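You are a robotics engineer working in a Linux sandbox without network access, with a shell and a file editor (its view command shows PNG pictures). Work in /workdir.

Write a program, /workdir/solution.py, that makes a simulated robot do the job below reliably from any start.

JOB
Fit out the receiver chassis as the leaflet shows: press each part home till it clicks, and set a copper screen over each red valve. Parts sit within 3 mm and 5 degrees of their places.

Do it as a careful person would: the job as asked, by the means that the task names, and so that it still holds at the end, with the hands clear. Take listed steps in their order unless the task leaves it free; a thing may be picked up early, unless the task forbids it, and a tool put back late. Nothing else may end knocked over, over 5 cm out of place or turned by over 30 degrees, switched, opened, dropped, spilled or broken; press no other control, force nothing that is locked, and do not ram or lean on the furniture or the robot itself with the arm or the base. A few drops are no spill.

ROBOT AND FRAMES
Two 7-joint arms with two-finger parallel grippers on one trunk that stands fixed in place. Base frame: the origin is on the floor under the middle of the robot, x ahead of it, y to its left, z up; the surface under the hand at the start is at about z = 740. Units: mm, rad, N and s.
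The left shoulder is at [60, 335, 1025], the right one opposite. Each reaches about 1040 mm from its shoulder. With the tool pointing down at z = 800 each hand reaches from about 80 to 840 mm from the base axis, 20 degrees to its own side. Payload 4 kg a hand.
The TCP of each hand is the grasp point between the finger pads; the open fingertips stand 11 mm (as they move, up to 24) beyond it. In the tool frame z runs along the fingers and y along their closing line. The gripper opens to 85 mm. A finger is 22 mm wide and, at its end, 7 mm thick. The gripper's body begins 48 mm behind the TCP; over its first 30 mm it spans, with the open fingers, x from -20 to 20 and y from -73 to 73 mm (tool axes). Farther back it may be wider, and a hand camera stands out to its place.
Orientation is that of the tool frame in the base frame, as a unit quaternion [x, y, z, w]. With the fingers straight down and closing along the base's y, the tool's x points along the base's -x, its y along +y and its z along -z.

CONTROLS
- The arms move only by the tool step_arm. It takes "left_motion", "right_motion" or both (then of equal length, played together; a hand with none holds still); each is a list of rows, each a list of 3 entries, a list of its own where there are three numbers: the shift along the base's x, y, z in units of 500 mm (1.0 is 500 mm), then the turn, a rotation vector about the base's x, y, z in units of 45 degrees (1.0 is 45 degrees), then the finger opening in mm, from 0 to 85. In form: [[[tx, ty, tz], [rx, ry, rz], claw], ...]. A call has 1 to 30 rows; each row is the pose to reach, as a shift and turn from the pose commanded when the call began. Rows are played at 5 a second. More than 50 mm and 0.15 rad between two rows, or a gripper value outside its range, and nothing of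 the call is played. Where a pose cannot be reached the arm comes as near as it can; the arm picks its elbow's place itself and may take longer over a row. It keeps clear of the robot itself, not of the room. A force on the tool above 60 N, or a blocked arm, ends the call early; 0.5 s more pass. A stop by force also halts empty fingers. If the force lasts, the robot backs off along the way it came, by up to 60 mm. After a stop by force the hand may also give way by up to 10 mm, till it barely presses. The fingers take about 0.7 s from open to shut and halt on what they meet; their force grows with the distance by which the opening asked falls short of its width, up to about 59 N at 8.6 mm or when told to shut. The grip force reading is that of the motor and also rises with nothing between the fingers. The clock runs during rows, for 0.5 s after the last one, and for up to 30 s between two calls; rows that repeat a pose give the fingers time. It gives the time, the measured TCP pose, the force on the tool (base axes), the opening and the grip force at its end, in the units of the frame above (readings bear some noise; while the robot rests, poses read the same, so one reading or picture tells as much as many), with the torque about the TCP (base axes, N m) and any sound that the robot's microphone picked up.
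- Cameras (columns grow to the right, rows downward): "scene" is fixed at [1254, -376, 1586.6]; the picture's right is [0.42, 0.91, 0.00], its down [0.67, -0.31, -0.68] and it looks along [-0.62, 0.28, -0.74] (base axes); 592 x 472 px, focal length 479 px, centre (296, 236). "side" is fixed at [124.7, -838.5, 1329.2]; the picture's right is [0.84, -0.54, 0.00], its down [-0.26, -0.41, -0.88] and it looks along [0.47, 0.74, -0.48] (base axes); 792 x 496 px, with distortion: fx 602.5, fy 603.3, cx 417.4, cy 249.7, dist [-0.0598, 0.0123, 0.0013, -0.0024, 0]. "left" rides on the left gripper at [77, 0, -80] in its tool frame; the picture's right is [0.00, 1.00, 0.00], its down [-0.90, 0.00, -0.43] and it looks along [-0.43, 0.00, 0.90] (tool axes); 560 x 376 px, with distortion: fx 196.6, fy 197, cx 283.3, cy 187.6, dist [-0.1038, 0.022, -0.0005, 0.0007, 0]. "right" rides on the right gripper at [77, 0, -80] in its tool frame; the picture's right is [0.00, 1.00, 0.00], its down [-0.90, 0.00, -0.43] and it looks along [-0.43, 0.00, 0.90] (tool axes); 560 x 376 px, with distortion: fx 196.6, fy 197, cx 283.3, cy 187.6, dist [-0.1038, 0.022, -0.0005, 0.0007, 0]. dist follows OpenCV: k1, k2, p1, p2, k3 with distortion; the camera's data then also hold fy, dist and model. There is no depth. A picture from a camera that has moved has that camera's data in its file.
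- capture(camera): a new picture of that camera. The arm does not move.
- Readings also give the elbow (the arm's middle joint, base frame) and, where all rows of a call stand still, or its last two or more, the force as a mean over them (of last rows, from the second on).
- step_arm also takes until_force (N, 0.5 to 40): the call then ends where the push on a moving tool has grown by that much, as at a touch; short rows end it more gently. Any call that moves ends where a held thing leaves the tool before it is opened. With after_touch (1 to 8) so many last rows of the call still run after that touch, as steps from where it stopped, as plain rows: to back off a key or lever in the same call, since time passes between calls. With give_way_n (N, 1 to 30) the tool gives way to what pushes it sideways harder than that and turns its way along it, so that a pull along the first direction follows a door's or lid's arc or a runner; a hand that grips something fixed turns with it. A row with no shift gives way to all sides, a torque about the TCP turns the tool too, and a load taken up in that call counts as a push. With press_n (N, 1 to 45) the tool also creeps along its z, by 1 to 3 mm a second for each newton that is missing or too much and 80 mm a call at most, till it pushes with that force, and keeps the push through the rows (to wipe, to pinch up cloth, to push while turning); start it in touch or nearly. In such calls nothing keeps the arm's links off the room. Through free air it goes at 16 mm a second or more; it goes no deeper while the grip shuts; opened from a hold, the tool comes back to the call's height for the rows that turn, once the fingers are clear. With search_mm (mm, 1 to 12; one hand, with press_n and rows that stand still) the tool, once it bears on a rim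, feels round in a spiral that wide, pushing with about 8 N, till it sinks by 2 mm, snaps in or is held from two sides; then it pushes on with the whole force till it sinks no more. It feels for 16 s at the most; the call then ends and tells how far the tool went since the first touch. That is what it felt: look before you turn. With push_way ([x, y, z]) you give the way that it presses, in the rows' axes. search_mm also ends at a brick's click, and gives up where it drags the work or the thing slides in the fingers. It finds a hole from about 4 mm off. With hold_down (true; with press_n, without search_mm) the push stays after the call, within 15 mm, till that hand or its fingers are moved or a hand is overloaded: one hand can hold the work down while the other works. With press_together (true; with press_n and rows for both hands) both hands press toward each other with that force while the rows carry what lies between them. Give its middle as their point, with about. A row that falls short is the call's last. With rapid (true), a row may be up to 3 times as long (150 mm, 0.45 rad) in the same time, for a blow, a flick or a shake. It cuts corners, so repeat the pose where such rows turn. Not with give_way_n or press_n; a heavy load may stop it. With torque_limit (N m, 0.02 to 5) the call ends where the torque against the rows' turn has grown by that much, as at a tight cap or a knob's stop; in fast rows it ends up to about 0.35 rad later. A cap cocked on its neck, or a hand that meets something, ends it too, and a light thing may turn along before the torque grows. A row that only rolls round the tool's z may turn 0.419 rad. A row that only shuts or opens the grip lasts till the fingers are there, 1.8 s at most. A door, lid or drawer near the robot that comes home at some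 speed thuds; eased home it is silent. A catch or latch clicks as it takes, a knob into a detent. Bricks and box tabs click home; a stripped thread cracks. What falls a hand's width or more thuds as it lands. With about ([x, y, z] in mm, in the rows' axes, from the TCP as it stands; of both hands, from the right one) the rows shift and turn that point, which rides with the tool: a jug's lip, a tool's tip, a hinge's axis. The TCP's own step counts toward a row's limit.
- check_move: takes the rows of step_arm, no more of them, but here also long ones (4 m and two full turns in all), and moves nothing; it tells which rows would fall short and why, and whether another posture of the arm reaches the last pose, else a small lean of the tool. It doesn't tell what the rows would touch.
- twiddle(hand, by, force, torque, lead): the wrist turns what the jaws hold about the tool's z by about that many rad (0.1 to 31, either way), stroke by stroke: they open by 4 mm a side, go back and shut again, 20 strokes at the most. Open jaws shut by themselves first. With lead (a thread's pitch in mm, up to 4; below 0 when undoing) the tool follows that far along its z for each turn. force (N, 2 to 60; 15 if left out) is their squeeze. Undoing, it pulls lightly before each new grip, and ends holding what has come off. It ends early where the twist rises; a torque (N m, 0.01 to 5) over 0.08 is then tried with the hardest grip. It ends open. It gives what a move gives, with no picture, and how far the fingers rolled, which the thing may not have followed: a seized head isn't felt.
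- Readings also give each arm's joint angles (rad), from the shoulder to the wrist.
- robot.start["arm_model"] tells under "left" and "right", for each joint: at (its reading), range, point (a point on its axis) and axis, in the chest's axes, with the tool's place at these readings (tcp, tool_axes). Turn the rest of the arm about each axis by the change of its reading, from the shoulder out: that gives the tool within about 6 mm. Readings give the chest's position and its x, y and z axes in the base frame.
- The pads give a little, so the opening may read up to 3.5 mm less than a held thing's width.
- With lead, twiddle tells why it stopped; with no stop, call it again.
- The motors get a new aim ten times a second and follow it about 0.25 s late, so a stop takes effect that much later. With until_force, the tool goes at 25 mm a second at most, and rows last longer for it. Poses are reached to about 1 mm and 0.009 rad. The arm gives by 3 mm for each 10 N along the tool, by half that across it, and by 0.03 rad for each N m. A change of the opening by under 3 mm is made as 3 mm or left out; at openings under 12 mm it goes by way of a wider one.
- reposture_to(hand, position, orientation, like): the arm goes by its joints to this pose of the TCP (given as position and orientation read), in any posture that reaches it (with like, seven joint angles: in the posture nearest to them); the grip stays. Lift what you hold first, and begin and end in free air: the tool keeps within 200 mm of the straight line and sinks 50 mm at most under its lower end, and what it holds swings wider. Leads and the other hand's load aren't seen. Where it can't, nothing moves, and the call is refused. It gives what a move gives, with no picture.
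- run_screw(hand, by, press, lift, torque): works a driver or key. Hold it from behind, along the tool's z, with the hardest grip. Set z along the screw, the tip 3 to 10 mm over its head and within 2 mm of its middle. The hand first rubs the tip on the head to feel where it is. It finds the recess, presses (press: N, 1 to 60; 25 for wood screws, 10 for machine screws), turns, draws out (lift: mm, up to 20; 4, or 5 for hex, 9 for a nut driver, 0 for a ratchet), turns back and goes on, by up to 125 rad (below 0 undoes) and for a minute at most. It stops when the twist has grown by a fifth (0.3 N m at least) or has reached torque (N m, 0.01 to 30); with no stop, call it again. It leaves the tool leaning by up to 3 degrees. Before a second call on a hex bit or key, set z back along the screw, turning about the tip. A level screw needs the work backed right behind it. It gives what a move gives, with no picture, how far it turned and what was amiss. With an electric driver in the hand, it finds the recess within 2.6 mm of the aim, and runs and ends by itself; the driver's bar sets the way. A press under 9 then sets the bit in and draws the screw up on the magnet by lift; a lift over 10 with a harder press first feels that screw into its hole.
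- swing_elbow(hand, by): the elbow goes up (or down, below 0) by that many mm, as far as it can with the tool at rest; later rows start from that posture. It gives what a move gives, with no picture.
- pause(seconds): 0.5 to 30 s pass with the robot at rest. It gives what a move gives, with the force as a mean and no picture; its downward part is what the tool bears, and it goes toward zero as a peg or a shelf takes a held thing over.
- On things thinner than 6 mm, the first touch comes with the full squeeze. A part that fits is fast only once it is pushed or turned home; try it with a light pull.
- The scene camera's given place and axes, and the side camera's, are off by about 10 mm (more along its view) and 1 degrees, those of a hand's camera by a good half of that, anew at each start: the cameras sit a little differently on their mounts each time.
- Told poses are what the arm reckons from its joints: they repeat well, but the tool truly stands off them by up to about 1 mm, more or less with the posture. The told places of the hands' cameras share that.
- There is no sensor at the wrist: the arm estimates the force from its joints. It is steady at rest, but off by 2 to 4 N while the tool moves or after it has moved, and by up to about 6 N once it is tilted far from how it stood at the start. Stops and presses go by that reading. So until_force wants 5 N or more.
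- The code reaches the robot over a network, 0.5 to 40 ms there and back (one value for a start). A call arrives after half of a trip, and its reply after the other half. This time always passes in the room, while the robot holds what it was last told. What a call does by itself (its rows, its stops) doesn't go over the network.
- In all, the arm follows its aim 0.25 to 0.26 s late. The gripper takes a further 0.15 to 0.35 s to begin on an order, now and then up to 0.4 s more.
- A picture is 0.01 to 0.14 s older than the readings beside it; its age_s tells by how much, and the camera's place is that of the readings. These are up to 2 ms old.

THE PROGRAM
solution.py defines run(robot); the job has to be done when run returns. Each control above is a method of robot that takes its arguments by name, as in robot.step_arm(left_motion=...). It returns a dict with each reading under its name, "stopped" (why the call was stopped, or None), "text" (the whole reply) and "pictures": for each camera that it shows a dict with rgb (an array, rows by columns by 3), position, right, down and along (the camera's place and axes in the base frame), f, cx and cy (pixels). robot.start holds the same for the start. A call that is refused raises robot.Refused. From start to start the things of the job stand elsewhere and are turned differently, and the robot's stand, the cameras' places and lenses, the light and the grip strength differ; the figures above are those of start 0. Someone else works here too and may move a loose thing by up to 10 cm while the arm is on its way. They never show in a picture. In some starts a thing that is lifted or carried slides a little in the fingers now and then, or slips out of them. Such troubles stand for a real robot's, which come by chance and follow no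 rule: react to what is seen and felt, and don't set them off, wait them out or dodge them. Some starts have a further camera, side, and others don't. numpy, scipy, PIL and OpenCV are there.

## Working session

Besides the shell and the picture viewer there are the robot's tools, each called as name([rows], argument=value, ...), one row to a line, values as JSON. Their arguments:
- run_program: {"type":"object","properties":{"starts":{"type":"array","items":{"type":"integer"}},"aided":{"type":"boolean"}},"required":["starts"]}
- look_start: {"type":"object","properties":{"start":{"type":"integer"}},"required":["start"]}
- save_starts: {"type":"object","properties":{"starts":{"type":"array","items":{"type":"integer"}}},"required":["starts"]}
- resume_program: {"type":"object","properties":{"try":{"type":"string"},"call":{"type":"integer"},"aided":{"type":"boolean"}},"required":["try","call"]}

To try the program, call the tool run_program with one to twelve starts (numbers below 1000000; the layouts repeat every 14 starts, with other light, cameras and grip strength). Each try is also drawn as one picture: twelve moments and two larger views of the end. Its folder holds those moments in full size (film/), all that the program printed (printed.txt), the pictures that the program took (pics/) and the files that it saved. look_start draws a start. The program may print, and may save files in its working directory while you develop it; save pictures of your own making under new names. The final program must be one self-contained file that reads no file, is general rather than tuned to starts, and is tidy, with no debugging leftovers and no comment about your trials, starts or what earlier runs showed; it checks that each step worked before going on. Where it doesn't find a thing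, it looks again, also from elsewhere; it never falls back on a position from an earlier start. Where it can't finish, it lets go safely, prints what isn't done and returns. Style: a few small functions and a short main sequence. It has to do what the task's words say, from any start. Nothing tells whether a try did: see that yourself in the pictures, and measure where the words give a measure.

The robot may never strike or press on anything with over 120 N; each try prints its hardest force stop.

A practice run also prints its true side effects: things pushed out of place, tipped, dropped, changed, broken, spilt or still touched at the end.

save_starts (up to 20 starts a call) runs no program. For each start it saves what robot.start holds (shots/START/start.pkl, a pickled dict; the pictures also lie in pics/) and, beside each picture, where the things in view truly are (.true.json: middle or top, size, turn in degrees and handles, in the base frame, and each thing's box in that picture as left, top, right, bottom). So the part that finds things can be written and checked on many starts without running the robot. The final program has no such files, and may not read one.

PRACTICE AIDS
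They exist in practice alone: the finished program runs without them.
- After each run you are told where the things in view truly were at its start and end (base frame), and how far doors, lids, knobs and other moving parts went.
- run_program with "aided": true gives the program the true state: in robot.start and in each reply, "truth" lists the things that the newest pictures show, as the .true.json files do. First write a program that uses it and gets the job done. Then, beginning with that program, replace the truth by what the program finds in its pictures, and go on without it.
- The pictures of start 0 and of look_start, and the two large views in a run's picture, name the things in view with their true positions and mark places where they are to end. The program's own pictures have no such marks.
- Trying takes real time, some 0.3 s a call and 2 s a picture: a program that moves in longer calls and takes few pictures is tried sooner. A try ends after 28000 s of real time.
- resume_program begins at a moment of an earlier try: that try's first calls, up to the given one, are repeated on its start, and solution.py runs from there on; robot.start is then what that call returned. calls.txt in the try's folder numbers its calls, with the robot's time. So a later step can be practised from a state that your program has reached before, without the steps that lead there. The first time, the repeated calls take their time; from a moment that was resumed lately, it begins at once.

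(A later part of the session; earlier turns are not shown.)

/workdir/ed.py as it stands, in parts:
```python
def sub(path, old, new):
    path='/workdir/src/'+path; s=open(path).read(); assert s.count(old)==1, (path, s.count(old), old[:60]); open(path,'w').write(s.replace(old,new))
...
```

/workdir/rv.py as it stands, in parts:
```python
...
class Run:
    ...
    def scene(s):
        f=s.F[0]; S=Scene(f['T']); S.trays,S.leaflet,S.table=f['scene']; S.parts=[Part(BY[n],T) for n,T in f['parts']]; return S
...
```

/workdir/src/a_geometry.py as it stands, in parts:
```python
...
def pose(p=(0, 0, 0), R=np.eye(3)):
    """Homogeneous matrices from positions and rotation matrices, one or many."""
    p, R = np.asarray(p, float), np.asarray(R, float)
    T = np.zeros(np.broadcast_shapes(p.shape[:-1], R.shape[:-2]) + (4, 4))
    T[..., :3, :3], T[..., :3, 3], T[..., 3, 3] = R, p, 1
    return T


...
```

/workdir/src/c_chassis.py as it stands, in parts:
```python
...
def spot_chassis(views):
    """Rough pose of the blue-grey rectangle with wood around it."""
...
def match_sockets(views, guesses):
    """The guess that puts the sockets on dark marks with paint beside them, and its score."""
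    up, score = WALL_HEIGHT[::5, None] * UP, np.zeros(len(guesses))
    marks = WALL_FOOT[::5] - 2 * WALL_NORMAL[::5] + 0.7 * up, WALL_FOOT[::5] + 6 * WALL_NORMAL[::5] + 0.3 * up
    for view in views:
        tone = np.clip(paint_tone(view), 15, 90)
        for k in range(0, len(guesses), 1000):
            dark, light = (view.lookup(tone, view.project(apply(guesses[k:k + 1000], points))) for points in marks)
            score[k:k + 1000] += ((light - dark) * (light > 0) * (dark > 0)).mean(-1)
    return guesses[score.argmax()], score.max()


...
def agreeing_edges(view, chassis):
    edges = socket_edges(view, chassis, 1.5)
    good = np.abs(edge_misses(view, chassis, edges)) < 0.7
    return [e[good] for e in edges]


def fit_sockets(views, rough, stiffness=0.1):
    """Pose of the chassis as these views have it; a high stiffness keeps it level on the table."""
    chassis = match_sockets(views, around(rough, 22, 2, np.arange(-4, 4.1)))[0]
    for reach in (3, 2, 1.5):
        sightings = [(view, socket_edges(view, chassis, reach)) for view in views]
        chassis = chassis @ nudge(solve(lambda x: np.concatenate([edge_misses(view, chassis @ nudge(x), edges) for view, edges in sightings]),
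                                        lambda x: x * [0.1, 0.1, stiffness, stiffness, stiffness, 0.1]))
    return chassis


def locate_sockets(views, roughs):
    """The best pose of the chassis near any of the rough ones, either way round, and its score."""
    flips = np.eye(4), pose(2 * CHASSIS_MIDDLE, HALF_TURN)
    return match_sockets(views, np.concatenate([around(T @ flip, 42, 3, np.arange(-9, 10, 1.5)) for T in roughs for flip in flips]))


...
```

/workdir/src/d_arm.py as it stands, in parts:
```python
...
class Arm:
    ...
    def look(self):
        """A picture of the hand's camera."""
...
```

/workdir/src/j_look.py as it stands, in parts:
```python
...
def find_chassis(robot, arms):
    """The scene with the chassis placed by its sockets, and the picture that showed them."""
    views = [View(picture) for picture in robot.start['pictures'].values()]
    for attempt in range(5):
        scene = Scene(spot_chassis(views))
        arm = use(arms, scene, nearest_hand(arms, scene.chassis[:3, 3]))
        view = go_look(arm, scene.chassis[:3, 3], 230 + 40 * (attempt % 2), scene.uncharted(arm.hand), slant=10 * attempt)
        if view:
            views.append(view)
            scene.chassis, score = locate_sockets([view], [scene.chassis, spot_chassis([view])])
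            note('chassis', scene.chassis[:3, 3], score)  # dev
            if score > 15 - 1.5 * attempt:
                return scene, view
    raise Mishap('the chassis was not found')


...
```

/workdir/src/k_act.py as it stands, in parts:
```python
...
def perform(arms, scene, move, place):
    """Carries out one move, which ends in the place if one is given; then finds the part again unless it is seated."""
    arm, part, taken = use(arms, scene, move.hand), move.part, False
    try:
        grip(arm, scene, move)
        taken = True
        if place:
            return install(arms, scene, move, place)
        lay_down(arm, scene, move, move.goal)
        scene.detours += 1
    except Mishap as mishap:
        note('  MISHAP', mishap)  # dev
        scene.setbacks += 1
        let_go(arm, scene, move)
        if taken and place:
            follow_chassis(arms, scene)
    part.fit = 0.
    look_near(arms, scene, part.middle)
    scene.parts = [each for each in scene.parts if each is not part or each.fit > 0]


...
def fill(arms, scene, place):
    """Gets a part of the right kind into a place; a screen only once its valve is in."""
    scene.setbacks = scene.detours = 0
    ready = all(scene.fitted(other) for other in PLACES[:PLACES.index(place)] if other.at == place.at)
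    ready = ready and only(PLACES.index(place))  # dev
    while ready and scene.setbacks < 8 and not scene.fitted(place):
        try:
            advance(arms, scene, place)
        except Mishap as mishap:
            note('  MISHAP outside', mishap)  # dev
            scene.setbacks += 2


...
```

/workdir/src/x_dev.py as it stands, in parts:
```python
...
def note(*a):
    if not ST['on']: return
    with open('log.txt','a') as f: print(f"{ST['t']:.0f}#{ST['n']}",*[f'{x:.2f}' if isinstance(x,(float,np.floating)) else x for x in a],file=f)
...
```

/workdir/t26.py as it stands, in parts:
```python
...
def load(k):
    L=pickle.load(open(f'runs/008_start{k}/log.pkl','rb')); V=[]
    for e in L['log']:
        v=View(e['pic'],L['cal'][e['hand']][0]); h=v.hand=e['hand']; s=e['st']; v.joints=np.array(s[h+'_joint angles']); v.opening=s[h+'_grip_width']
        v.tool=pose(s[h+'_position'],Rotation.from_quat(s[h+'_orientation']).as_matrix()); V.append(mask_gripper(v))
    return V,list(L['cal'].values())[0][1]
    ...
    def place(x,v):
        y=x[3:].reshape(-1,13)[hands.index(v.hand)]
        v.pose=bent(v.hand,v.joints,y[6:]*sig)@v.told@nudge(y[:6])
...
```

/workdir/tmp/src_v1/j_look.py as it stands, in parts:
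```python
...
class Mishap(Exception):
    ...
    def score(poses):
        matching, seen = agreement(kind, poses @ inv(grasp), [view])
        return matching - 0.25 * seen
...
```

```bash
cd /workdir && python - <<'E'
from ed import *
sub('j_look.py','''            scene.chassis, score = locate_sockets([view], [scene.chassis, spot_chassis([view])])
            note('chassis', scene.chassis[:3, 3], score)  # dev
            if score > 15 - 1.5 * attempt:
''','''            scene.chassis = locate_sockets([view], [scene.chassis, spot_chassis([view])])
            note('chassis', scene.chassis[:3, 3], len(agreeing_edges(view, fit_sockets([view], scene.chassis))[0]))  # dev
            if len(agreeing_edges(view, fit_sockets([view], scene.chassis))[0]) > 200 - 15 * attempt:
''')
sub('c_chassis.py','''    return guesses[score.argmax()], score.max()''','''    return guesses[score.argmax()]''')
sub('c_chassis.py','''paint beside them, and its score."""''','''paint beside them."""''')
sub('c_chassis.py','''np.arange(-4, 4.1)))[0]''','''np.arange(-4, 4.1)))''')
sub('c_chassis.py','''either way round, and its score."""''','''either way round."""''')
sub('k_act.py','''        note('  MISHAP', mishap)  # dev
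''','''        note('  MISHAP', mishap)  # dev
        print(f'{part.kind.name}: {mishap}')
''')
sub('k_act.py','''            note('  MISHAP outside', mishap)  # dev
''','''            note('  MISHAP outside', mishap)  # dev
            print(f'{place.kind.name}: {mishap}')
''')
E
export OMP_NUM_THREADS=1 OPENBLAS_NUM_THREADS=1; cat > t30.py <<'E'
from t26 import *
class Fake:
    def __init__(s,r): s.start=dict(r['st'],pictures={r['hand']:r['pic']})
    def capture(s,camera): return s.start
for k in range(100,112):
    L=pickle.load(open(f'runs/008_start{k}/log.pkl','rb')); r=L['log'][0]; v=Arm(Fake(r),r['hand']).look(); C=list(L['cal'].values())[0][1]
    n=lambda T:len(agreeing_edges(v,fit_sockets([v],T))[0])
    print(k,n(C),[n(C@T) for T in (pose([0,60,0]),pose([0,120,0]),pose([65,0,0]),pose([0,-120,0]),pose(R=HALF_TURN),pose([0,60,0],HALF_TURN),pose([0,-60,0],HALF_TURN))])
E
python t30.py; (while sleep 20; do free -m | awk 'NR==2{print $3}' ; done > tmp/mem.txt 2>&1 &)
```

```text
100 337 [46, 115, 65, 137, 108, 87, 211]
101 325 [64, 130, 22, 87, 99, 134, 178]
102 332 [62, 130, 78, 141, 113, 131, 210]
103 328 [40, 148, 72, 147, 111, 143, 211]
104 348 [42, 148, 90, 139, 149, 147, 223]
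105 347 [77, 152, 71, 83, 122, 147, 199]
106 371 [72, 151, 98, 156, 145, 163, 223]
107 308 [59, 88, 51, 75, 101, 136, 106]
108 300 [30, 116, 48, 111, 84, 118, 183]
109 334 [34, 138, 74, 138, 126, 139, 209]
110 345 [79, 159, 84, 84, 77, 160, 164]
111 305 [69, 114, 30, 133, 115, 38, 195]
```

```bash
cd /workdir && sed -i 's/> 200 - 15 \* attempt/> 250 - 20 * attempt/' src/j_look.py && grep -n "250 - 20" src/j_look.py
```

```text
56:            if len(agreeing_edges(view, fit_sockets([view], scene.chassis))[0]) > 250 - 20 * attempt:
```

run_program(starts=[116,117,118,119,120,121], aided=true)

```text
start 116: the program ran to its end; ended at 310 s after 152 calls; force stops 0; side effects: none; picture: runs/012_start116/film.png
truly, at the start (base frame, mm): copper screen middle [727.0, 353.0, 785.0], turned 43.0 degrees; copper screen middle [870.0, -144.0, 761.0], turned 132.0 degrees; green coil middle [589.0, 352.0, 763.0], turned 146.0 degrees; blue coil middle [796.0, 342.0, 763.0], turned -173.0 degrees; red valve middle [654.0, 528.0, 758.0], turned 42.0 degrees; red valve middle [667.0, 316.0, 790.0], turned -80.0 degrees; gold valve middle [494.0, -232.0, 755.0], turned -75.0 degrees; clear valve middle [875.0, 397.0, 755.0], turned -102.0 degrees; clear valve middle [581.0, -437.0, 755.0], turned -177.0 degrees; square filter can middle [655.0, 390.0, 782.0], turned -80.0 degrees; square filter can middle [701.0, -283.0, 782.0], turned -88.0 degrees; smoothing capacitor middle [502.0, 0.0, 755.0], turned 137.0 degrees; smoothing capacitor middle [717.0, -410.0, 759.0], turned -26.0 degrees; large knob middle [530.0, 104.0, 751.0], turned 178.0 degrees; small knob middle [763.0, 516.0, 759.0], turned -100.0 degrees; small knob middle [538.0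, -102.0, 751.0], turned -142.0 degrees
truly, at the end (base frame, mm): copper screen middle [692.0, 140.0, 821.0], turned 26.0 degrees; copper screen middle [870.0, -144.0, 761.0], turned 132.0 degrees; green coil middle [589.0, 352.0, 763.0], turned 146.0 degrees; blue coil middle [796.0, 342.0, 763.0], turned -173.0 degrees; red valve middle [651.0, 526.0, 758.0], turned 44.0 degrees; red valve middle [692.0, 140.0, 826.0], turned -83.0 degrees; gold valve middle [494.0, -232.0, 755.0], turned -75.0 degrees; clear valve middle [875.0, 397.0, 755.0], turned -102.0 degrees; clear valve middle [581.0, -437.0, 755.0], turned -177.0 degrees; square filter can middle [692.0, -40.0, 818.0], turned -180.0 degrees; square filter can middle [692.0, 80.0, 818.0], turned 180.0 degrees; smoothing capacitor middle [502.0, 0.0, 755.0], turned 137.0 degrees; smoothing capacitor middle [717.0, -410.0, 759.0], turned -26.0 degrees; large knob middle [530.0, 104.0, 751.0], turned 178.0 degrees; small knob middle [763.0, 516.0, 759.0], turned -100.0 degrees; small knob middle [538.0, -102.0, 751.0], turned -142.0 degrees
Not fitted: large knob, small knob, small knob, fuse, lamp, capacitor, capacitor, blue coil, green coil, red valve, copper screen, gold valve, clear valve, clear valve.

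start 117: the program ran to its end; ended at 460 s after 232 calls; force stops 0; side effects: none; picture: runs/012_start117/film.png
truly, at the start (base frame, mm): copper screen middle [439.0, 304.0, 777.0], turned 176.0 degrees; copper screen middle [511.0, -167.0, 785.0], turned -1.0 degrees; green coil middle [847.0, 273.0, 755.0], turned -164.0 degrees; blue coil middle [460.0, 74.0, 755.0], turned 75.0 degrees; red valve middle [768.0, 358.0, 763.0], turned 96.0 degrees; red valve middle [627.0, 300.0, 790.0], turned -90.0 degrees; gold valve middle [581.0, -212.0, 764.0], turned 37.0 degrees; clear valve middle [737.0, 418.0, 763.0], turned -169.0 degrees; clear valve middle [479.0, -105.0, 755.0], turned 147.0 degrees; square filter can middle [627.0, 375.0, 782.0], turned -90.0 degrees; square filter can middle [627.0, -275.0, 782.0], turned -90.0 degrees; smoothing capacitor middle [846.0, -143.0, 755.0], turned 53.0 degrees; smoothing capacitor middle [517.0, -293.0, 763.0], turned -79.0 degrees; large knob middle [480.0, 218.0, 751.0], turned -34.0 degrees; small knob middle [565.0, 455.0, 759.0], turned 29.0 degrees; small knob middle [497.0, -424.0, 751.0], turned 24.0 degrees
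truly, at the end (base frame, mm): copper screen middle [439.0, 304.0, 777.0], turned 176.0 degrees; copper screen middle [511.0, -167.0, 785.0], turned -1.0 degrees; green coil middle [847.0, 273.0, 755.0], turned -164.0 degrees; blue coil middle [460.0, 74.0, 755.0], turned 75.0 degrees; red valve middle [764.0, 358.0, 764.0], turned -177.0 degrees; red valve middle [627.0, 300.0, 790.0], turned -90.0 degrees; gold valve middle [581.0, -212.0, 764.0], turned 37.0 degrees; clear valve middle [737.0, 416.0, 764.0], turned -86.0 degrees; clear valve middle [706.0, 80.0, 830.0], turned -108.0 degrees; square filter can middle [642.0, 80.0, 818.0], turned -90.0 degrees; square filter can middle [642.0, -40.0, 818.0], turned -90.0 degrees; smoothing capacitor middle [707.0, 20.0, 815.0], turned -68.0 degrees; smoothing capacitor middle [517.0, -293.0, 763.0], turned -79.0 degrees; large knob middle [480.0, 218.0, 751.0], turned -34.0 degrees; small knob middle [565.0, 455.0, 759.0], turned 28.0 degrees; small knob middle [497.0, -424.0, 751.0], turned 24.0 degrees
clear valve: the part cannot be carried on
Not fitted: large knob, small knob, small knob, fuse, lamp, capacitor, blue coil, green coil, red valve, red valve, copper screen, copper screen, gold valve, clear valve.

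start 118: the program ran to its end; ended at 369 s after 203 calls; force stops 0; side effects: none; picture: runs/012_start118/film.png
truly, at the start (base frame, mm): copper screen middle [468.0, 300.0, 785.0], turned -100.0 degrees; copper screen middle [466.0, -54.0, 777.0], turned -16.0 degrees; green coil middle [571.0, 448.0, 763.0], turned -165.0 degrees; blue coil middle [425.0, 461.0, 755.0], turned 133.0 degrees; red valve middle [533.0, 547.0, 755.0], turned -65.0 degrees; red valve middle [612.0, 291.0, 790.0], turned -92.0 degrees; gold valve middle [713.0, -178.0, 764.0], turned 113.0 degrees; clear valve middle [822.0, 308.0, 756.0], turned 118.0 degrees; clear valve middle [420.0, -197.0, 755.0], turned -121.0 degrees; square filter can middle [615.0, 365.0, 782.0], turned -92.0 degrees; square filter can middle [628.0, -271.0, 782.0], turned -87.0 degrees; smoothing capacitor middle [483.0, -336.0, 763.0], turned -146.0 degrees; smoothing capacitor middle [611.0, -213.0, 763.0], turned -43.0 degrees; large knob middle [817.0, 467.0, 751.0], turned -104.0 degrees; small knob middle [484.0, 17.0, 751.0], turned 79.0 degrees; small knob middle [595.0, -454.0, 751.0], turned -24.0 degrees
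truly, at the end (base frame, mm): copper screen middle [468.0, 300.0, 785.0], turned -100.0 degrees; copper screen middle [466.0, -54.0, 777.0], turned -16.0 degrees; green coil middle [571.0, 448.0, 763.0], turned -165.0 degrees; blue coil middle [575.0, 200.0, 818.0], turned 159.0 degrees; red valve middle [533.0, 547.0, 755.0], turned -65.0 degrees; red valve middle [612.0, 290.0, 790.0], turned -92.0 degrees; gold valve middle [713.0, -178.0, 764.0], turned 113.0 degrees; clear valve middle [822.0, 308.0, 756.0], turned 118.0 degrees; clear valve middle [420.0, -197.0, 755.0], turned -121.0 degrees; square filter can middle [642.0, -40.0, 818.0], turned -90.0 degrees; square filter can middle [642.0, 80.0, 818.0], turned -90.0 degrees; smoothing capacitor middle [483.0, -336.0, 763.0], turned -146.0 degrees; smoothing capacitor middle [611.0, -213.0, 763.0], turned -43.0 degrees; large knob middle [817.0, 467.0, 751.0], turned -104.0 degrees; small knob middle [484.0, 17.0, 751.0], turned 79.0 degrees; small knob middle [595.0, -454.0, 751.0], turned -24.0 degrees
square can: the part is not where it was
Not fitted: large knob, small knob, small knob, fuse, capacitor, capacitor, green coil, red valve, red valve, copper screen, copper screen, gold valve, clear valve, clear valve.

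start 119: the program ran to its end; ended at 287 s after 153 calls; force stops 0; side effects: none; picture: runs/012_start119/film.png
truly, at the start (base frame, mm): copper screen middle [830.0, 190.0, 761.0], turned 98.0 degrees; copper screen middle [920.0, -329.0, 777.0], turned -74.0 degrees; green coil middle [705.0, 473.0, 755.0], turned 79.0 degrees; blue coil middle [459.0, 403.0, 755.0], turned 80.0 degrees; red valve middle [557.0, 174.0, 763.0], turned -22.0 degrees; red valve middle [627.0, 200.0, 790.0], turned -90.0 degrees; gold valve middle [797.0, -229.0, 755.0], turned -179.0 degrees; clear valve middle [588.0, 278.0, 764.0], turned 0.0 degrees; clear valve middle [476.0, -175.0, 755.0], turned 74.0 degrees; square filter can middle [627.0, 275.0, 782.0], turned -90.0 degrees; square filter can middle [627.0, -375.0, 782.0], turned -90.0 degrees; smoothing capacitor middle [479.0, -66.0, 755.0], turned 180.0 degrees; smoothing capacitor middle [440.0, -290.0, 755.0], turned -65.0 degrees; large knob middle [443.0, 291.0, 751.0], turned 24.0 degrees; small knob middle [435.0, 193.0, 751.0], turned -28.0 degrees; small knob middle [661.0, -551.0, 751.0], turned -155.0 degrees
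truly, at the end (base frame, mm): copper screen middle [830.0, 190.0, 761.0], turned 98.0 degrees; copper screen middle [920.0, -329.0, 777.0], turned -74.0 degrees; green coil middle [705.0, 473.0, 755.0], turned 79.0 degrees; blue coil middle [459.0, 403.0, 755.0], turned 80.0 degrees; red valve middle [557.0, 174.0, 763.0], turned -22.0 degrees; red valve middle [627.0, 200.0, 790.0], turned -90.0 degrees; gold valve middle [797.0, -229.0, 755.0], turned -179.0 degrees; clear valve middle [588.0, 278.0, 764.0], turned 0.0 degrees; clear valve middle [476.0, -175.0, 755.0], turned 74.0 degrees; square filter can middle [642.0, -20.0, 818.0], turned -90.0 degrees; square filter can middle [642.0, -140.0, 818.0], turned -90.0 degrees; smoothing capacitor middle [707.0, -140.0, 815.0], turned 105.0 degrees; smoothing capacitor middle [440.0, -290.0, 755.0], turned -65.0 degrees; large knob middle [575.0, 28.0, 798.0], turned -22.0 degrees; small knob middle [435.0, 193.0, 751.0], turned -28.0 degrees; small knob middle [661.0, -551.0, 751.0], turned -155.0 degrees
Not fitted: small knob, small knob, fuse, lamp, capacitor, blue coil, green coil, red valve, red valve, copper screen, copper screen, gold valve, clear valve, clear valve.

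start 120: the program ran to its end; ended at 312 s after 164 calls; force stops 0; side effects: none; picture: runs/012_start120/film.png
truly, at the start (base frame, mm): copper screen middle [457.0, 247.0, 777.0], turned -87.0 degrees; copper screen middle [820.0, -307.0, 761.0], turned 91.0 degrees; green coil middle [767.0, 393.0, 763.0], turned -138.0 degrees; blue coil middle [646.0, 550.0, 755.0], turned 46.0 degrees; red valve middle [501.0, 378.0, 764.0], turned -27.0 degrees; red valve middle [622.0, 317.0, 790.0], turned -93.0 degrees; gold valve middle [492.0, -334.0, 763.0], turned -39.0 degrees; clear valve middle [496.0, 190.0, 755.0], turned -114.0 degrees; clear valve middle [490.0, -202.0, 763.0], turned -49.0 degrees; square filter can middle [626.0, 392.0, 782.0], turned -93.0 degrees; square filter can middle [627.0, -275.0, 782.0], turned -90.0 degrees; smoothing capacitor middle [698.0, -460.0, 755.0], turned 72.0 degrees; smoothing capacitor middle [464.0, -67.0, 755.0], turned -125.0 degrees; large knob middle [554.0, 405.0, 759.0], turned -165.0 degrees; small knob middle [497.0, 575.0, 751.0], turned -54.0 degrees; small knob middle [516.0, -459.0, 751.0], turned 0.0 degrees
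truly, at the end (base frame, mm): copper screen middle [642.0, 140.0, 821.0], turned -11.0 degrees; copper screen middle [820.0, -307.0, 761.0], turned 91.0 degrees; green coil middle [767.0, 393.0, 763.0], turned -138.0 degrees; blue coil middle [646.0, 550.0, 755.0], turned 46.0 degrees; red valve middle [501.0, 378.0, 764.0], turned -27.0 degrees; red valve middle [642.0, 140.0, 826.0], turned -94.0 degrees; gold valve middle [495.0, -343.0, 764.0], turned -67.0 degrees; clear valve middle [496.0, 190.0, 755.0], turned -114.0 degrees; clear valve middle [492.0, -203.0, 764.0], turned -29.0 degrees; square filter can middle [642.0, -40.0, 818.0], turned 180.0 degrees; square filter can middle [642.0, 80.0, 818.0], turned 0.0 degrees; smoothing capacitor middle [698.0, -460.0, 755.0], turned 72.0 degrees; smoothing capacitor middle [464.0, -67.0, 755.0], turned -125.0 degrees; large knob middle [554.0, 405.0, 759.0], turned -165.0 degrees; small knob middle [497.0, 575.0, 751.0], turned -54.0 degrees; small knob middle [516.0, -459.0, 751.0], turned 0.0 degrees
copper screen: the part is not where it was
Not fitted: large knob, small knob, small knob, fuse, lamp, capacitor, capacitor, blue coil, green coil, red valve, copper screen, gold valve, clear valve, clear valve.

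start 121: the program ran to its end; ended at 367 s after 193 calls; force stops 0; side effects: none; picture: runs/012_start121/film.png
truly, at the start (base frame, mm): copper screen middle [468.0, 452.0, 777.0], turned 16.0 degrees; copper screen middle [579.0, -531.0, 777.0], turned 98.0 degrees; green coil middle [478.0, 115.0, 755.0], turned -30.0 degrees; blue coil middle [569.0, 260.0, 763.0], turned 56.0 degrees; red valve middle [642.0, 461.0, 755.0], turned -171.0 degrees; red valve middle [639.0, 201.0, 790.0], turned -90.0 degrees; gold valve middle [684.0, -548.0, 755.0], turned 148.0 degrees; clear valve middle [711.0, 223.0, 764.0], turned -158.0 degrees; clear valve middle [770.0, -358.0, 763.0], turned 163.0 degrees; square filter can middle [639.0, 276.0, 782.0], turned -90.0 degrees; square filter can middle [630.0, -367.0, 782.0], turned -93.0 degrees; smoothing capacitor middle [451.0, -202.0, 755.0], turned -138.0 degrees; smoothing capacitor middle [501.0, -541.0, 755.0], turned -5.0 degrees; large knob middle [449.0, 23.0, 751.0], turned 72.0 degrees; small knob middle [491.0, 216.0, 759.0], turned -50.0 degrees; small knob middle [867.0, -469.0, 751.0], turned 77.0 degrees
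truly, at the end (base frame, mm): copper screen middle [468.0, 452.0, 777.0], turned 16.0 degrees; copper screen middle [579.0, -531.0, 777.0], turned 98.0 degrees; green coil middle [478.0, 115.0, 755.0], turned -30.0 degrees; blue coil middle [569.0, 260.0, 763.0], turned 56.0 degrees; red valve middle [642.0, 461.0, 755.0], turned -171.0 degrees; red valve middle [639.0, 201.0, 790.0], turned -90.0 degrees; gold valve middle [684.0, -548.0, 755.0], turned 148.0 degrees; clear valve middle [707.0, -20.0, 830.0], turned 118.0 degrees; clear valve middle [770.0, -358.0, 763.0], turned 163.0 degrees; square filter can middle [642.0, -140.0, 818.0], turned 0.0 degrees; square filter can middle [642.0, -20.0, 818.0], turned -90.0 degrees; smoothing capacitor middle [451.0, -202.0, 755.0], turned -138.0 degrees; smoothing capacitor middle [707.0, -80.0, 815.0], turned -115.0 degrees; large knob middle [449.0, 23.0, 751.0], turned 72.0 degrees; small knob middle [491.0, 216.0, 759.0], turned -50.0 degrees; small knob middle [867.0, -469.0, 751.0], turned 77.0 degrees
Not fitted: large knob, small knob, small knob, fuse, lamp, capacitor, blue coil, green coil, red valve, red valve, copper screen, copper screen, gold valve, clear valve.
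```

```bash
cd /workdir; sort -n tmp/mem.txt | tail -1; cat > lg.py <<'E'
import sys,re,glob
# compact log: bear lines folded
for d in sorted(glob.glob('runs/'+sys.argv[1])):
    t0,t1=(map(float,sys.argv[2:4]) if len(sys.argv)>3 else (0,1e9))
    print('==',d); acc=[]
    for l in open(d+'/log.txt'):
        l=l.rstrip(); m=re.match(r'(\d+)#',l)
        if m and not t0<=int(m[1])<=t1: continue
        m=re.match(r'\d+#\d+\s+bear (\d+) (CLICK)? \[(.*?)\] \[(.*?)\]',l)
        if m:
            p=m[3].split(); f=m[4].split(); acc.append((m[1],m[2],p,f)); continue
        if acc:
            ps=[a for a in acc if a[0]!='0']
            if ps: print('     ',' '.join(f"{float(a[3][2]):.0f}N:{a[2][2]}{'!' if a[1] else ''}" for a in ps),'xy',*ps[-1][2][:2],'side',max(round(abs(complex(float(a[3][0]),float(a[3][1])))) for a in ps))
            acc=[]
        l=re.sub(r'\s+',' ',l).replace('[ ','[').replace(' ]',']').replace('; the commanded pose is now the measured one','').replace('stopped in row 5','').replace('. ',' ').replace('.]',']')
        print(l[:int(sys.argv[4]) if len(sys.argv)>4 else 170])
E
python lg.py '012_start11[678]'
```

```text
1295
== runs/012_start116
12#5 chassis [689 43 784] 401
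92#49 calibrated 11 0.25 [3.1 6.8 0 -4.7 2.1 2.5 -0.6 -0.6 -0.4 -0.8 -0 -1.3 0.6 0.1 0.2 -0 -2.6 3.1 4.1 -0.6 -0.9 -0.2 -0.1 -1.1 -0.6 1.1 0.2 -0.1 -0]
92#49 explored [692.1 49.8 784] 0.03 [1, -1] True missing [] [8.1 8.6 8.3 8.1 7.8 8.6 7.8 8.7 8.5 6.6 6 7 7.3 9.5 8.6 8.3 6 7]
92#49 square can right fit [701 -283.5 781.5] axis [0 -0 10] angle -15.00 [-3.6 0 47.9] 0.07
134#54 close [-0.4 4.2 -0.2] 0.01 q 0.70 0.67 | true [0.4 -3.7 0.7] tilt 0
140#57 width 32.0 [0.3 0.4 0.6] [1.1 -0.7 0.9]
149#61 REFUSED reposture_to it found no way there; nothing moved [0.126, 1.007, -0.546, 0.747, 0.449, 1.288, 0.321] [0.51, 1.13, -0.54, 0.57, 0.68, 1.33, 2.31]
161#65 down [0.4 0.5 8.8] [-0.5 -0.2 3.2] [0.7 -1 0] 32.0
      8N:8.5 11N:8.5 13N:8.5 xy -0.4 0.2 side 1
171#70 search [3.3 0.7 2] [-0.3 -2 2.4]  (right hand): it sank and bears again, or is held from two sides
      7N:1.9 12N:1.8 17N:1.7 22N:1.5 26N:0.5! xy 0.2 -0.8 side 3
183#80 chassis [0.9 -0.1 0] 0.95 203 312
183#80 seat [0 -0 0] tilt [2.7 0.2] q 0.79 | true [-0.1 0.2 0.8] tilt 0
183#80 square can left fit [654.7 389.5 781.5] axis [0 -0 10] angle 15.00 [-6.1 0 62.9] 0.37
204#90 close [-0.1 -0.2 -0.2] 0.00 q 0.80 0.74 | true [0.4 0.8 0.7] tilt 0
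210#93 width 32.0 [-0 -0.3 0.2] [-0.7 -0.8 1]
224#100 down [-0.5 -0.8 6.7] [-0.2 0.9 -0.5] [-0.4 -0.8 0.9] 32.0
      5N:6.2 3N:0.4! xy -1.4 0.2 side 3
231#107 chassis [-0.3 0.2 -0] 0.38 302 312
231#107 seat [-0 0 0] tilt [-0.5 0.1] q 0.72 | true [-0.1 0.2 0.8] tilt 0
231#107 red valve left fit [667.3 315.6 790.2] axis [0 0 10] angle 0.00 [2.5 0 64.8] 0.00
239#112 close [-0.7 -0.1 -0.2] 0.01 q 0.81 0.81 | true [0.5 0.5 -0] tilt 0
245#115 width 30.8 [0.3 -0.1 0] [0 -0.4 2.6]
255#120 down [0 -0.2 7.2] [-1.5 0.4 1.7] [0.8 -1.5 0.4] 30.8
      6N:6.7 10N:4.9 11N:4.4 10N:-0.1! xy -0.5 0.4 side 3
264#129 chassis [-0.5 0.1 -0] 0.56 210 224
264#129 seat [-0 0 0] tilt [-0.1 -0.2] q 0.83 | true [-0.1 0.2 0] tilt 0
264#129 copper screen left fit [726.8 353.3 784.9] axis [-0 0 10] angle 0.00 [-2.5 0 57.6] 0.00
276#134 close [0.1 0.1 0] 0.01 q 0.81 0.67 | true [0.1 -0.4 0] tilt 0
282#137 width 42.5 [0.6 -0.5 0] [-0.8 -0.9 0.7]
296#143 down [0.5 -0.7 -0] [-1.6 0.6 4.7] [-0.2 -0.7 0.1] 42.5
      10N:-0. 14N:-0. xy 0.2 -0.5 side 1
303#150 chassis [0.2 0.7 0] 0.82 167 201
303#150 seat [0 0 0] tilt [0.3 0.3] q 0.41 | true [-0.1 0.2 0] tilt 0
310#152 done ['large knob', 'small knob', 'small knob', 'fuse', 'lamp', 'capacitor', 'capacitor', 'blue coil', 'green coil', 'red valve', 'copper screen', 'gold valve', '
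== runs/012_start117
12#4 chassis [641 52 784] 326
86#47 calibrated 11 0.30 [1.8 -0.7 0.2 -2.5 -4.2 2.1 0.1 -0.2 -0.5 -2.2 0.2 0.4 0.9 0.5 0.5 -0.1 -2.7 -1.5 -0.9 1.1 -0.1 -0.8 2.3 4 2.9 -5.4 -2.6 -1.5 0.2]
86#47 explored [642.8 51.3 784] 0.12 [1, -1] True missing [] [8.1 9 8.1 8.1 6.9 7.2 7.7 7.7 8.2 6.3 5.5 8.1 7.4 8.8 9 8.1 7.2 5.9]
86#47 capacitor right fit [847.7 -142 755] axis [-8 6 0] angle -45.00 [-14.4 0 61.9] 1.64
128#53 close [-1.7 -0.3 -0] 0.03 q 0.81 0.89 | true [-0 -0.7 0] tilt 90
134#56 width 30.0 [-0.2 -0.1 0.1] [0.6 1 0.3]
148#64 down [0.2 -0.9 7.1] [0.6 -1.1 -0.4] [-0.3 2.3 0.5] 30.0
      4N:6.5 4N:-0.1 9N:-0.5 13N:-0.7 18N:-0.9 23N:-1. 28N:-1.4 32N:-2.5! xy -0.1 -2.7 side 4
161#77 chassis [1.4 -3.7 -0] 3.93 30 149
194#92 chassis [0 -0.1 0] 0.18 1466 1469
194#92 seat [0 -0 -0] tilt [0.2 -2.7] q 0.60 | true [-0.9 -1.4 0.2] tilt 0
194#92 square can left fit [627.3 375.7 781.5] axis [-0 -0 10] angle 0.00 [2.5 0 53.7] 0.00
210#97 close [-0.2 -0.7 -0.2] 0.00 q 0.75 0.72 | true [-0.1 -0 0.7] tilt 0
216#100 width 31.9 [-0.4 0.4 -0.3] [0.8 3.1 -0.5]
226#106 down [-0.1 0 1.6] [1 -0.9 1.5] [1.3 2.9 -0.3] 31.9
      7N:1.5 12N:1.4 18N:1.3 23N:-0.2! xy -0.4 -0.2 side 2
236#115 chassis [0.2 0.1 -0] 0.26 307 311
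236#115 seat [-0 -0 0] tilt [0.2 -0.8] q 0.79 | true [-0.8 -1.3 0.8] tilt 0
236#115 square can right fit [628.1 -275.5 781.6] axis [-0 -0 10] angle 0.00 [2.5 0 53.7] 0.30
252#123 close [0.2 1.3 -0.3] 0.00 q 0.73 0.77 | true [-1.3 -0.8 0.7] tilt 0
258#126 width 31.9 [-0.5 -0.4 0.1] [0.6 2.2 0.4]
267#131 down [-0 -1.3 5.8] [0.1 -0.6 -0.1] [0.4 2.3 -0.4] 31.9
      1N:1.7 8N:1.5 12N:1.4 18N:1.3 22N:0.1! xy -1. -1.9 side 4
277#141 chassis [-0.2 -0.9 0] 1.00 97 142
277#141 seat [-0 0 0.1] tilt [-0.4 -0.3] q 0.80 | true [-1 -1.3 0.8] tilt 0
277#141 clear valve right detour [481 -104.4 755.5] axis [8.4 -5.5 0] angle -90.00 [-16.3 0 51] 3.55
296#147 close [-1.7 -0.2 0] 0.11 q 0.86 0.74 | true [-0.4 -0.4 -0.5] tilt 90
302#150 width 30.8 [-0 0 0.1] [1.2 1.9 0.7]
316#156 down CLICK [-0.3 0.3 -0] [-0.9 -0.9 0.5] [0 1.6 -0.5] 30.8
329#166 near: clear valve [592.8 -475.5 755.5] [-9.6 2.7 0] 0.78 | true [-0.8 -0.5 0.5] tilt 90
329#166 looked 3 missing []
329#166 clear valve right fit [592.8 -475.5 755.5] axis [-9.6 2.7 0] angle 60.00 [-15.6 0 62.9] 2.06
343#171 close [-3.7 -0.2 -0.1] 0.07 q 0.57 0.47 | true [2.9 -0.3 0.6] tilt 90
349#174 width 30.4 [-0.4 0 -0.5] [-0.1 2.1 -0.4]
352#176 STOP step_arm stopped in row 4 (right hand): the held thing left the tool [-0.946, 1.042, -1.066, 2.077, 1.95, 0.813, 1.534] [-0.979, 0.935, -1.127, 2.053, 1.765,
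352#176 MISHAP the part cannot be carried on
385#193 chassis [0.2 -0.1 0] 0.28 978 994
398#201 near: clear valve [587.4 -475 755.5] [-9.7 2.5 0] 0.74 | true [-1.4 -0 0.5] tilt 90
398#201 looked 3 missing []
398#201 clear valve right fit [587.4 -475 755.5] axis [-9.7 2.5 0] angle 60.00 [-15.6 0 67.9] 2.27
411#206 close [-3.9 -0 -0.1] 0.10 q 0.54 0.45 | true [2.4 -0 0.6] tilt 90
417#209 width 30.4 [-0.5 0.4 -0.1] [-0.7 1.4 -0.5]
432#217 down [0 -0.3 10.8] [0.2 -0.5 0.9] [-0.6 2.4 0] 30.4
      6N:10.7 11N:10.4 13N:10.4 xy -0.7 -1. side 2
446#222 search [-2.4 -6.1 4] [1.5 2.5 0.2]  (right hand): it sank and bears again, or is held from two sides
      6N:3.9 11N:3.6 12N:-0.! xy -0.6 -0.6 side 2
454#230 chassis [0 -1.4 -0] 1.49 71 106
454#230 seat [0 -0 -0] tilt [-0.9 -2] q 0.39 | true [-1.8 -1.4 0] tilt 2
460#232 done ['large knob', 'small knob', 'small knob', 'fuse', 'lamp', 'capacitor', 'blue coil', 'green coil', 'red valve', 'red valve', 'copper screen', 'copper screen'
== runs/012_start118
14#4 chassis [641 52 784] 328
92#49 calibrated 11 0.30 [1.3 -2.2 0 -1.4 -6.1 7.6 -0.7 -1.3 -0.5 -0.5 -1 0.5 0.5 -0.1 -0.5 -0 -0.5 -1 3.5 -0.4 -0.2 0.8 -0.3 0.1 -0.7 0.5 0.8 -0.5 -0.1]
92#49 explored [642.3 49.8 784] 0.00 [1, -1] True missing [] [8.6 8 7.5 8.7 7.6 6 8.3 8.8 8.1 7.2 6.4 7.6 7.1 9 8.8 9 5.7 7.5]
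92#49 lamp right detour [483.8 -291.7 755.9] axis [7.1 -7 0] angle 90.00 [-20.6 0 16.8] 6.89
128#54 close [-0.4 0.2 0] 1.73 q 0.75 0.76
134#57 width 32.8 [0.2 -0 -0.1] [0 0.4 -0.6]
147#62 down [0 0.4 -0.4] [-0.7 -1.6 1.2] [1.1 1.7 0.7] 32.8
158#72 near: lamp [592.2 -519.8 748] [-9.4 3.3 0] 0.77
158#72 looked 3 missing []
158#72 lamp right fit [592.2 -519.8 748] axis [-9.4 3.3 0] angle -60.00 [-21.3 0 28.8] 5.40
172#77 close [0.2 0.2 0] 0.03 q 0.71 0.59
178#80 width 15.7 [0.2 0.3 0.2] [0.5 1.7 0.9]
200#90 down [-0.6 0.3 9] [-0.1 -0.6 -0.3] [-1.1 -0.6 2.1] 15.7
      0N:4.6 5N:1.9 12N:1.6 19N:0.7 25N:0.4 34N:-0.2 39N:-1.5 40N:-3.6 41N:-7.7! xy -2.4 -5.3 side 8
213#102 STOP step_arm stopped in row 4 (right hand): the held thing left the tool [-0.122, 0.979, -0.14, 1.878, -1.59, 0.895, -0.326] [-0.12, 0.953, -0.14, 1.876, -1.569,
213#103 chassis [7.6 2.1 -0] 8.94 30 26
213#103 seat [0 0 0] tilt [0.8 0.3] q 0.01
213#103 square can right fit [628.1 -271.6 781.6] axis [-0 0 10] angle -15.00 [-1.1 0 52.9] 0.07
224#109 close [-2.4 0.5 -0.3] 0.00 q 0.40 0.28 | true [2.2 0.1 0.7] tilt 0
224#109 MISHAP the part is not where it was
234#118 near: square can [628.2 -271.2 781.3] [0 0 10] 0.69 | true [-0.2 0.2 0.7] tilt 0
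234#118 looked 3 missing []
234#118 square can right fit [628.2 -271.2 781.3] axis [0 0 10] angle 15.00 [-3.6 0 62.9] 0.09
240#123 close [0.1 -0.8 -0] 0.00 q 0.77 0.82 | true [-0.3 1 0.7] tilt 0
246#126 width 31.9 [0.2 0.3 0.6] [0.9 0.8 2.2]
256#131 down [0.2 0.2 1.9] [-0.3 -0.5 2] [0.1 1.2 0.7] 31.9
      7N:1.8 11N:1.9 12N:1.8 17N:1.6 22N:0.7! xy -0.4 0.1 side 2
267#141 chassis [0.7 0.1 -0] 0.73 236 269
267#141 seat [0 -0 0] tilt [0.4 -0.5] q 0.86 | true [-0.3 0.2 0.8] tilt 0
267#141 square can left fit [615.1 365 781.6] axis [-0 -0 10] angle 15.00 [1.4 0 62.9] 0.37
288#151 close [-0.1 1.2 -0.4] 0.00 q 0.75 0.79 | true [0.1 -1.2 0.7] tilt 0
294#154 width 31.9 [0.3 -0 0.3] [-0.5 -2.6 1]
306#161 down [0.7 -0 5.9] [-0.3 1.6 0] [1.9 -2.2 -0.7] 31.9
      -0N:2.4 6N:2.2 12N:2.2 18N:2.1 24N:2. 30N:1.7 35N:0.6! xy -0.3 0.6 side 3
318#173 chassis [0.2 0.4 0] 0.52 153 160
318#173 seat [0 0 0] tilt [-0 0.9] q 0.74 | true [-0.3 0.2 0.8] tilt 0
318#173 blue coil left fit [424.6 460.6 754.9] axis [7.3 6.9 -0] angle -60.00 [-15.7 0 38.5] 2.00
329#180 close [-0.3 0.3 0] 0.28 q 0.85 0.93 | true [0.7 0.1 0] tilt 90
335#183 width 29.9 [0.5 0.2 -0.2] [2.4 -1.1 0]
350#189 down [0.5 0.3 2] [-0.5 0.1 0.9] [1.1 -2.2 3.2] 29.6
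      8N:1.8 14N:1.7 20N:1.2 26N:0.9 34N:0.1! xy -0. 0.7 side 3
360#199 chassis [-17 6 -0] 20.56 25 3
360#199 seat [0 0 0.2] tilt [2.9 2.3] q 0.73 | true [-0.2 0.2 0] tilt 0
369#203 done ['large knob', 'small knob', 'small knob', 'fuse', 'capacitor', 'capacitor', 'green coil', 'red valve', 'red valve', 'copper screen', 'copper screen', 'gold 
```

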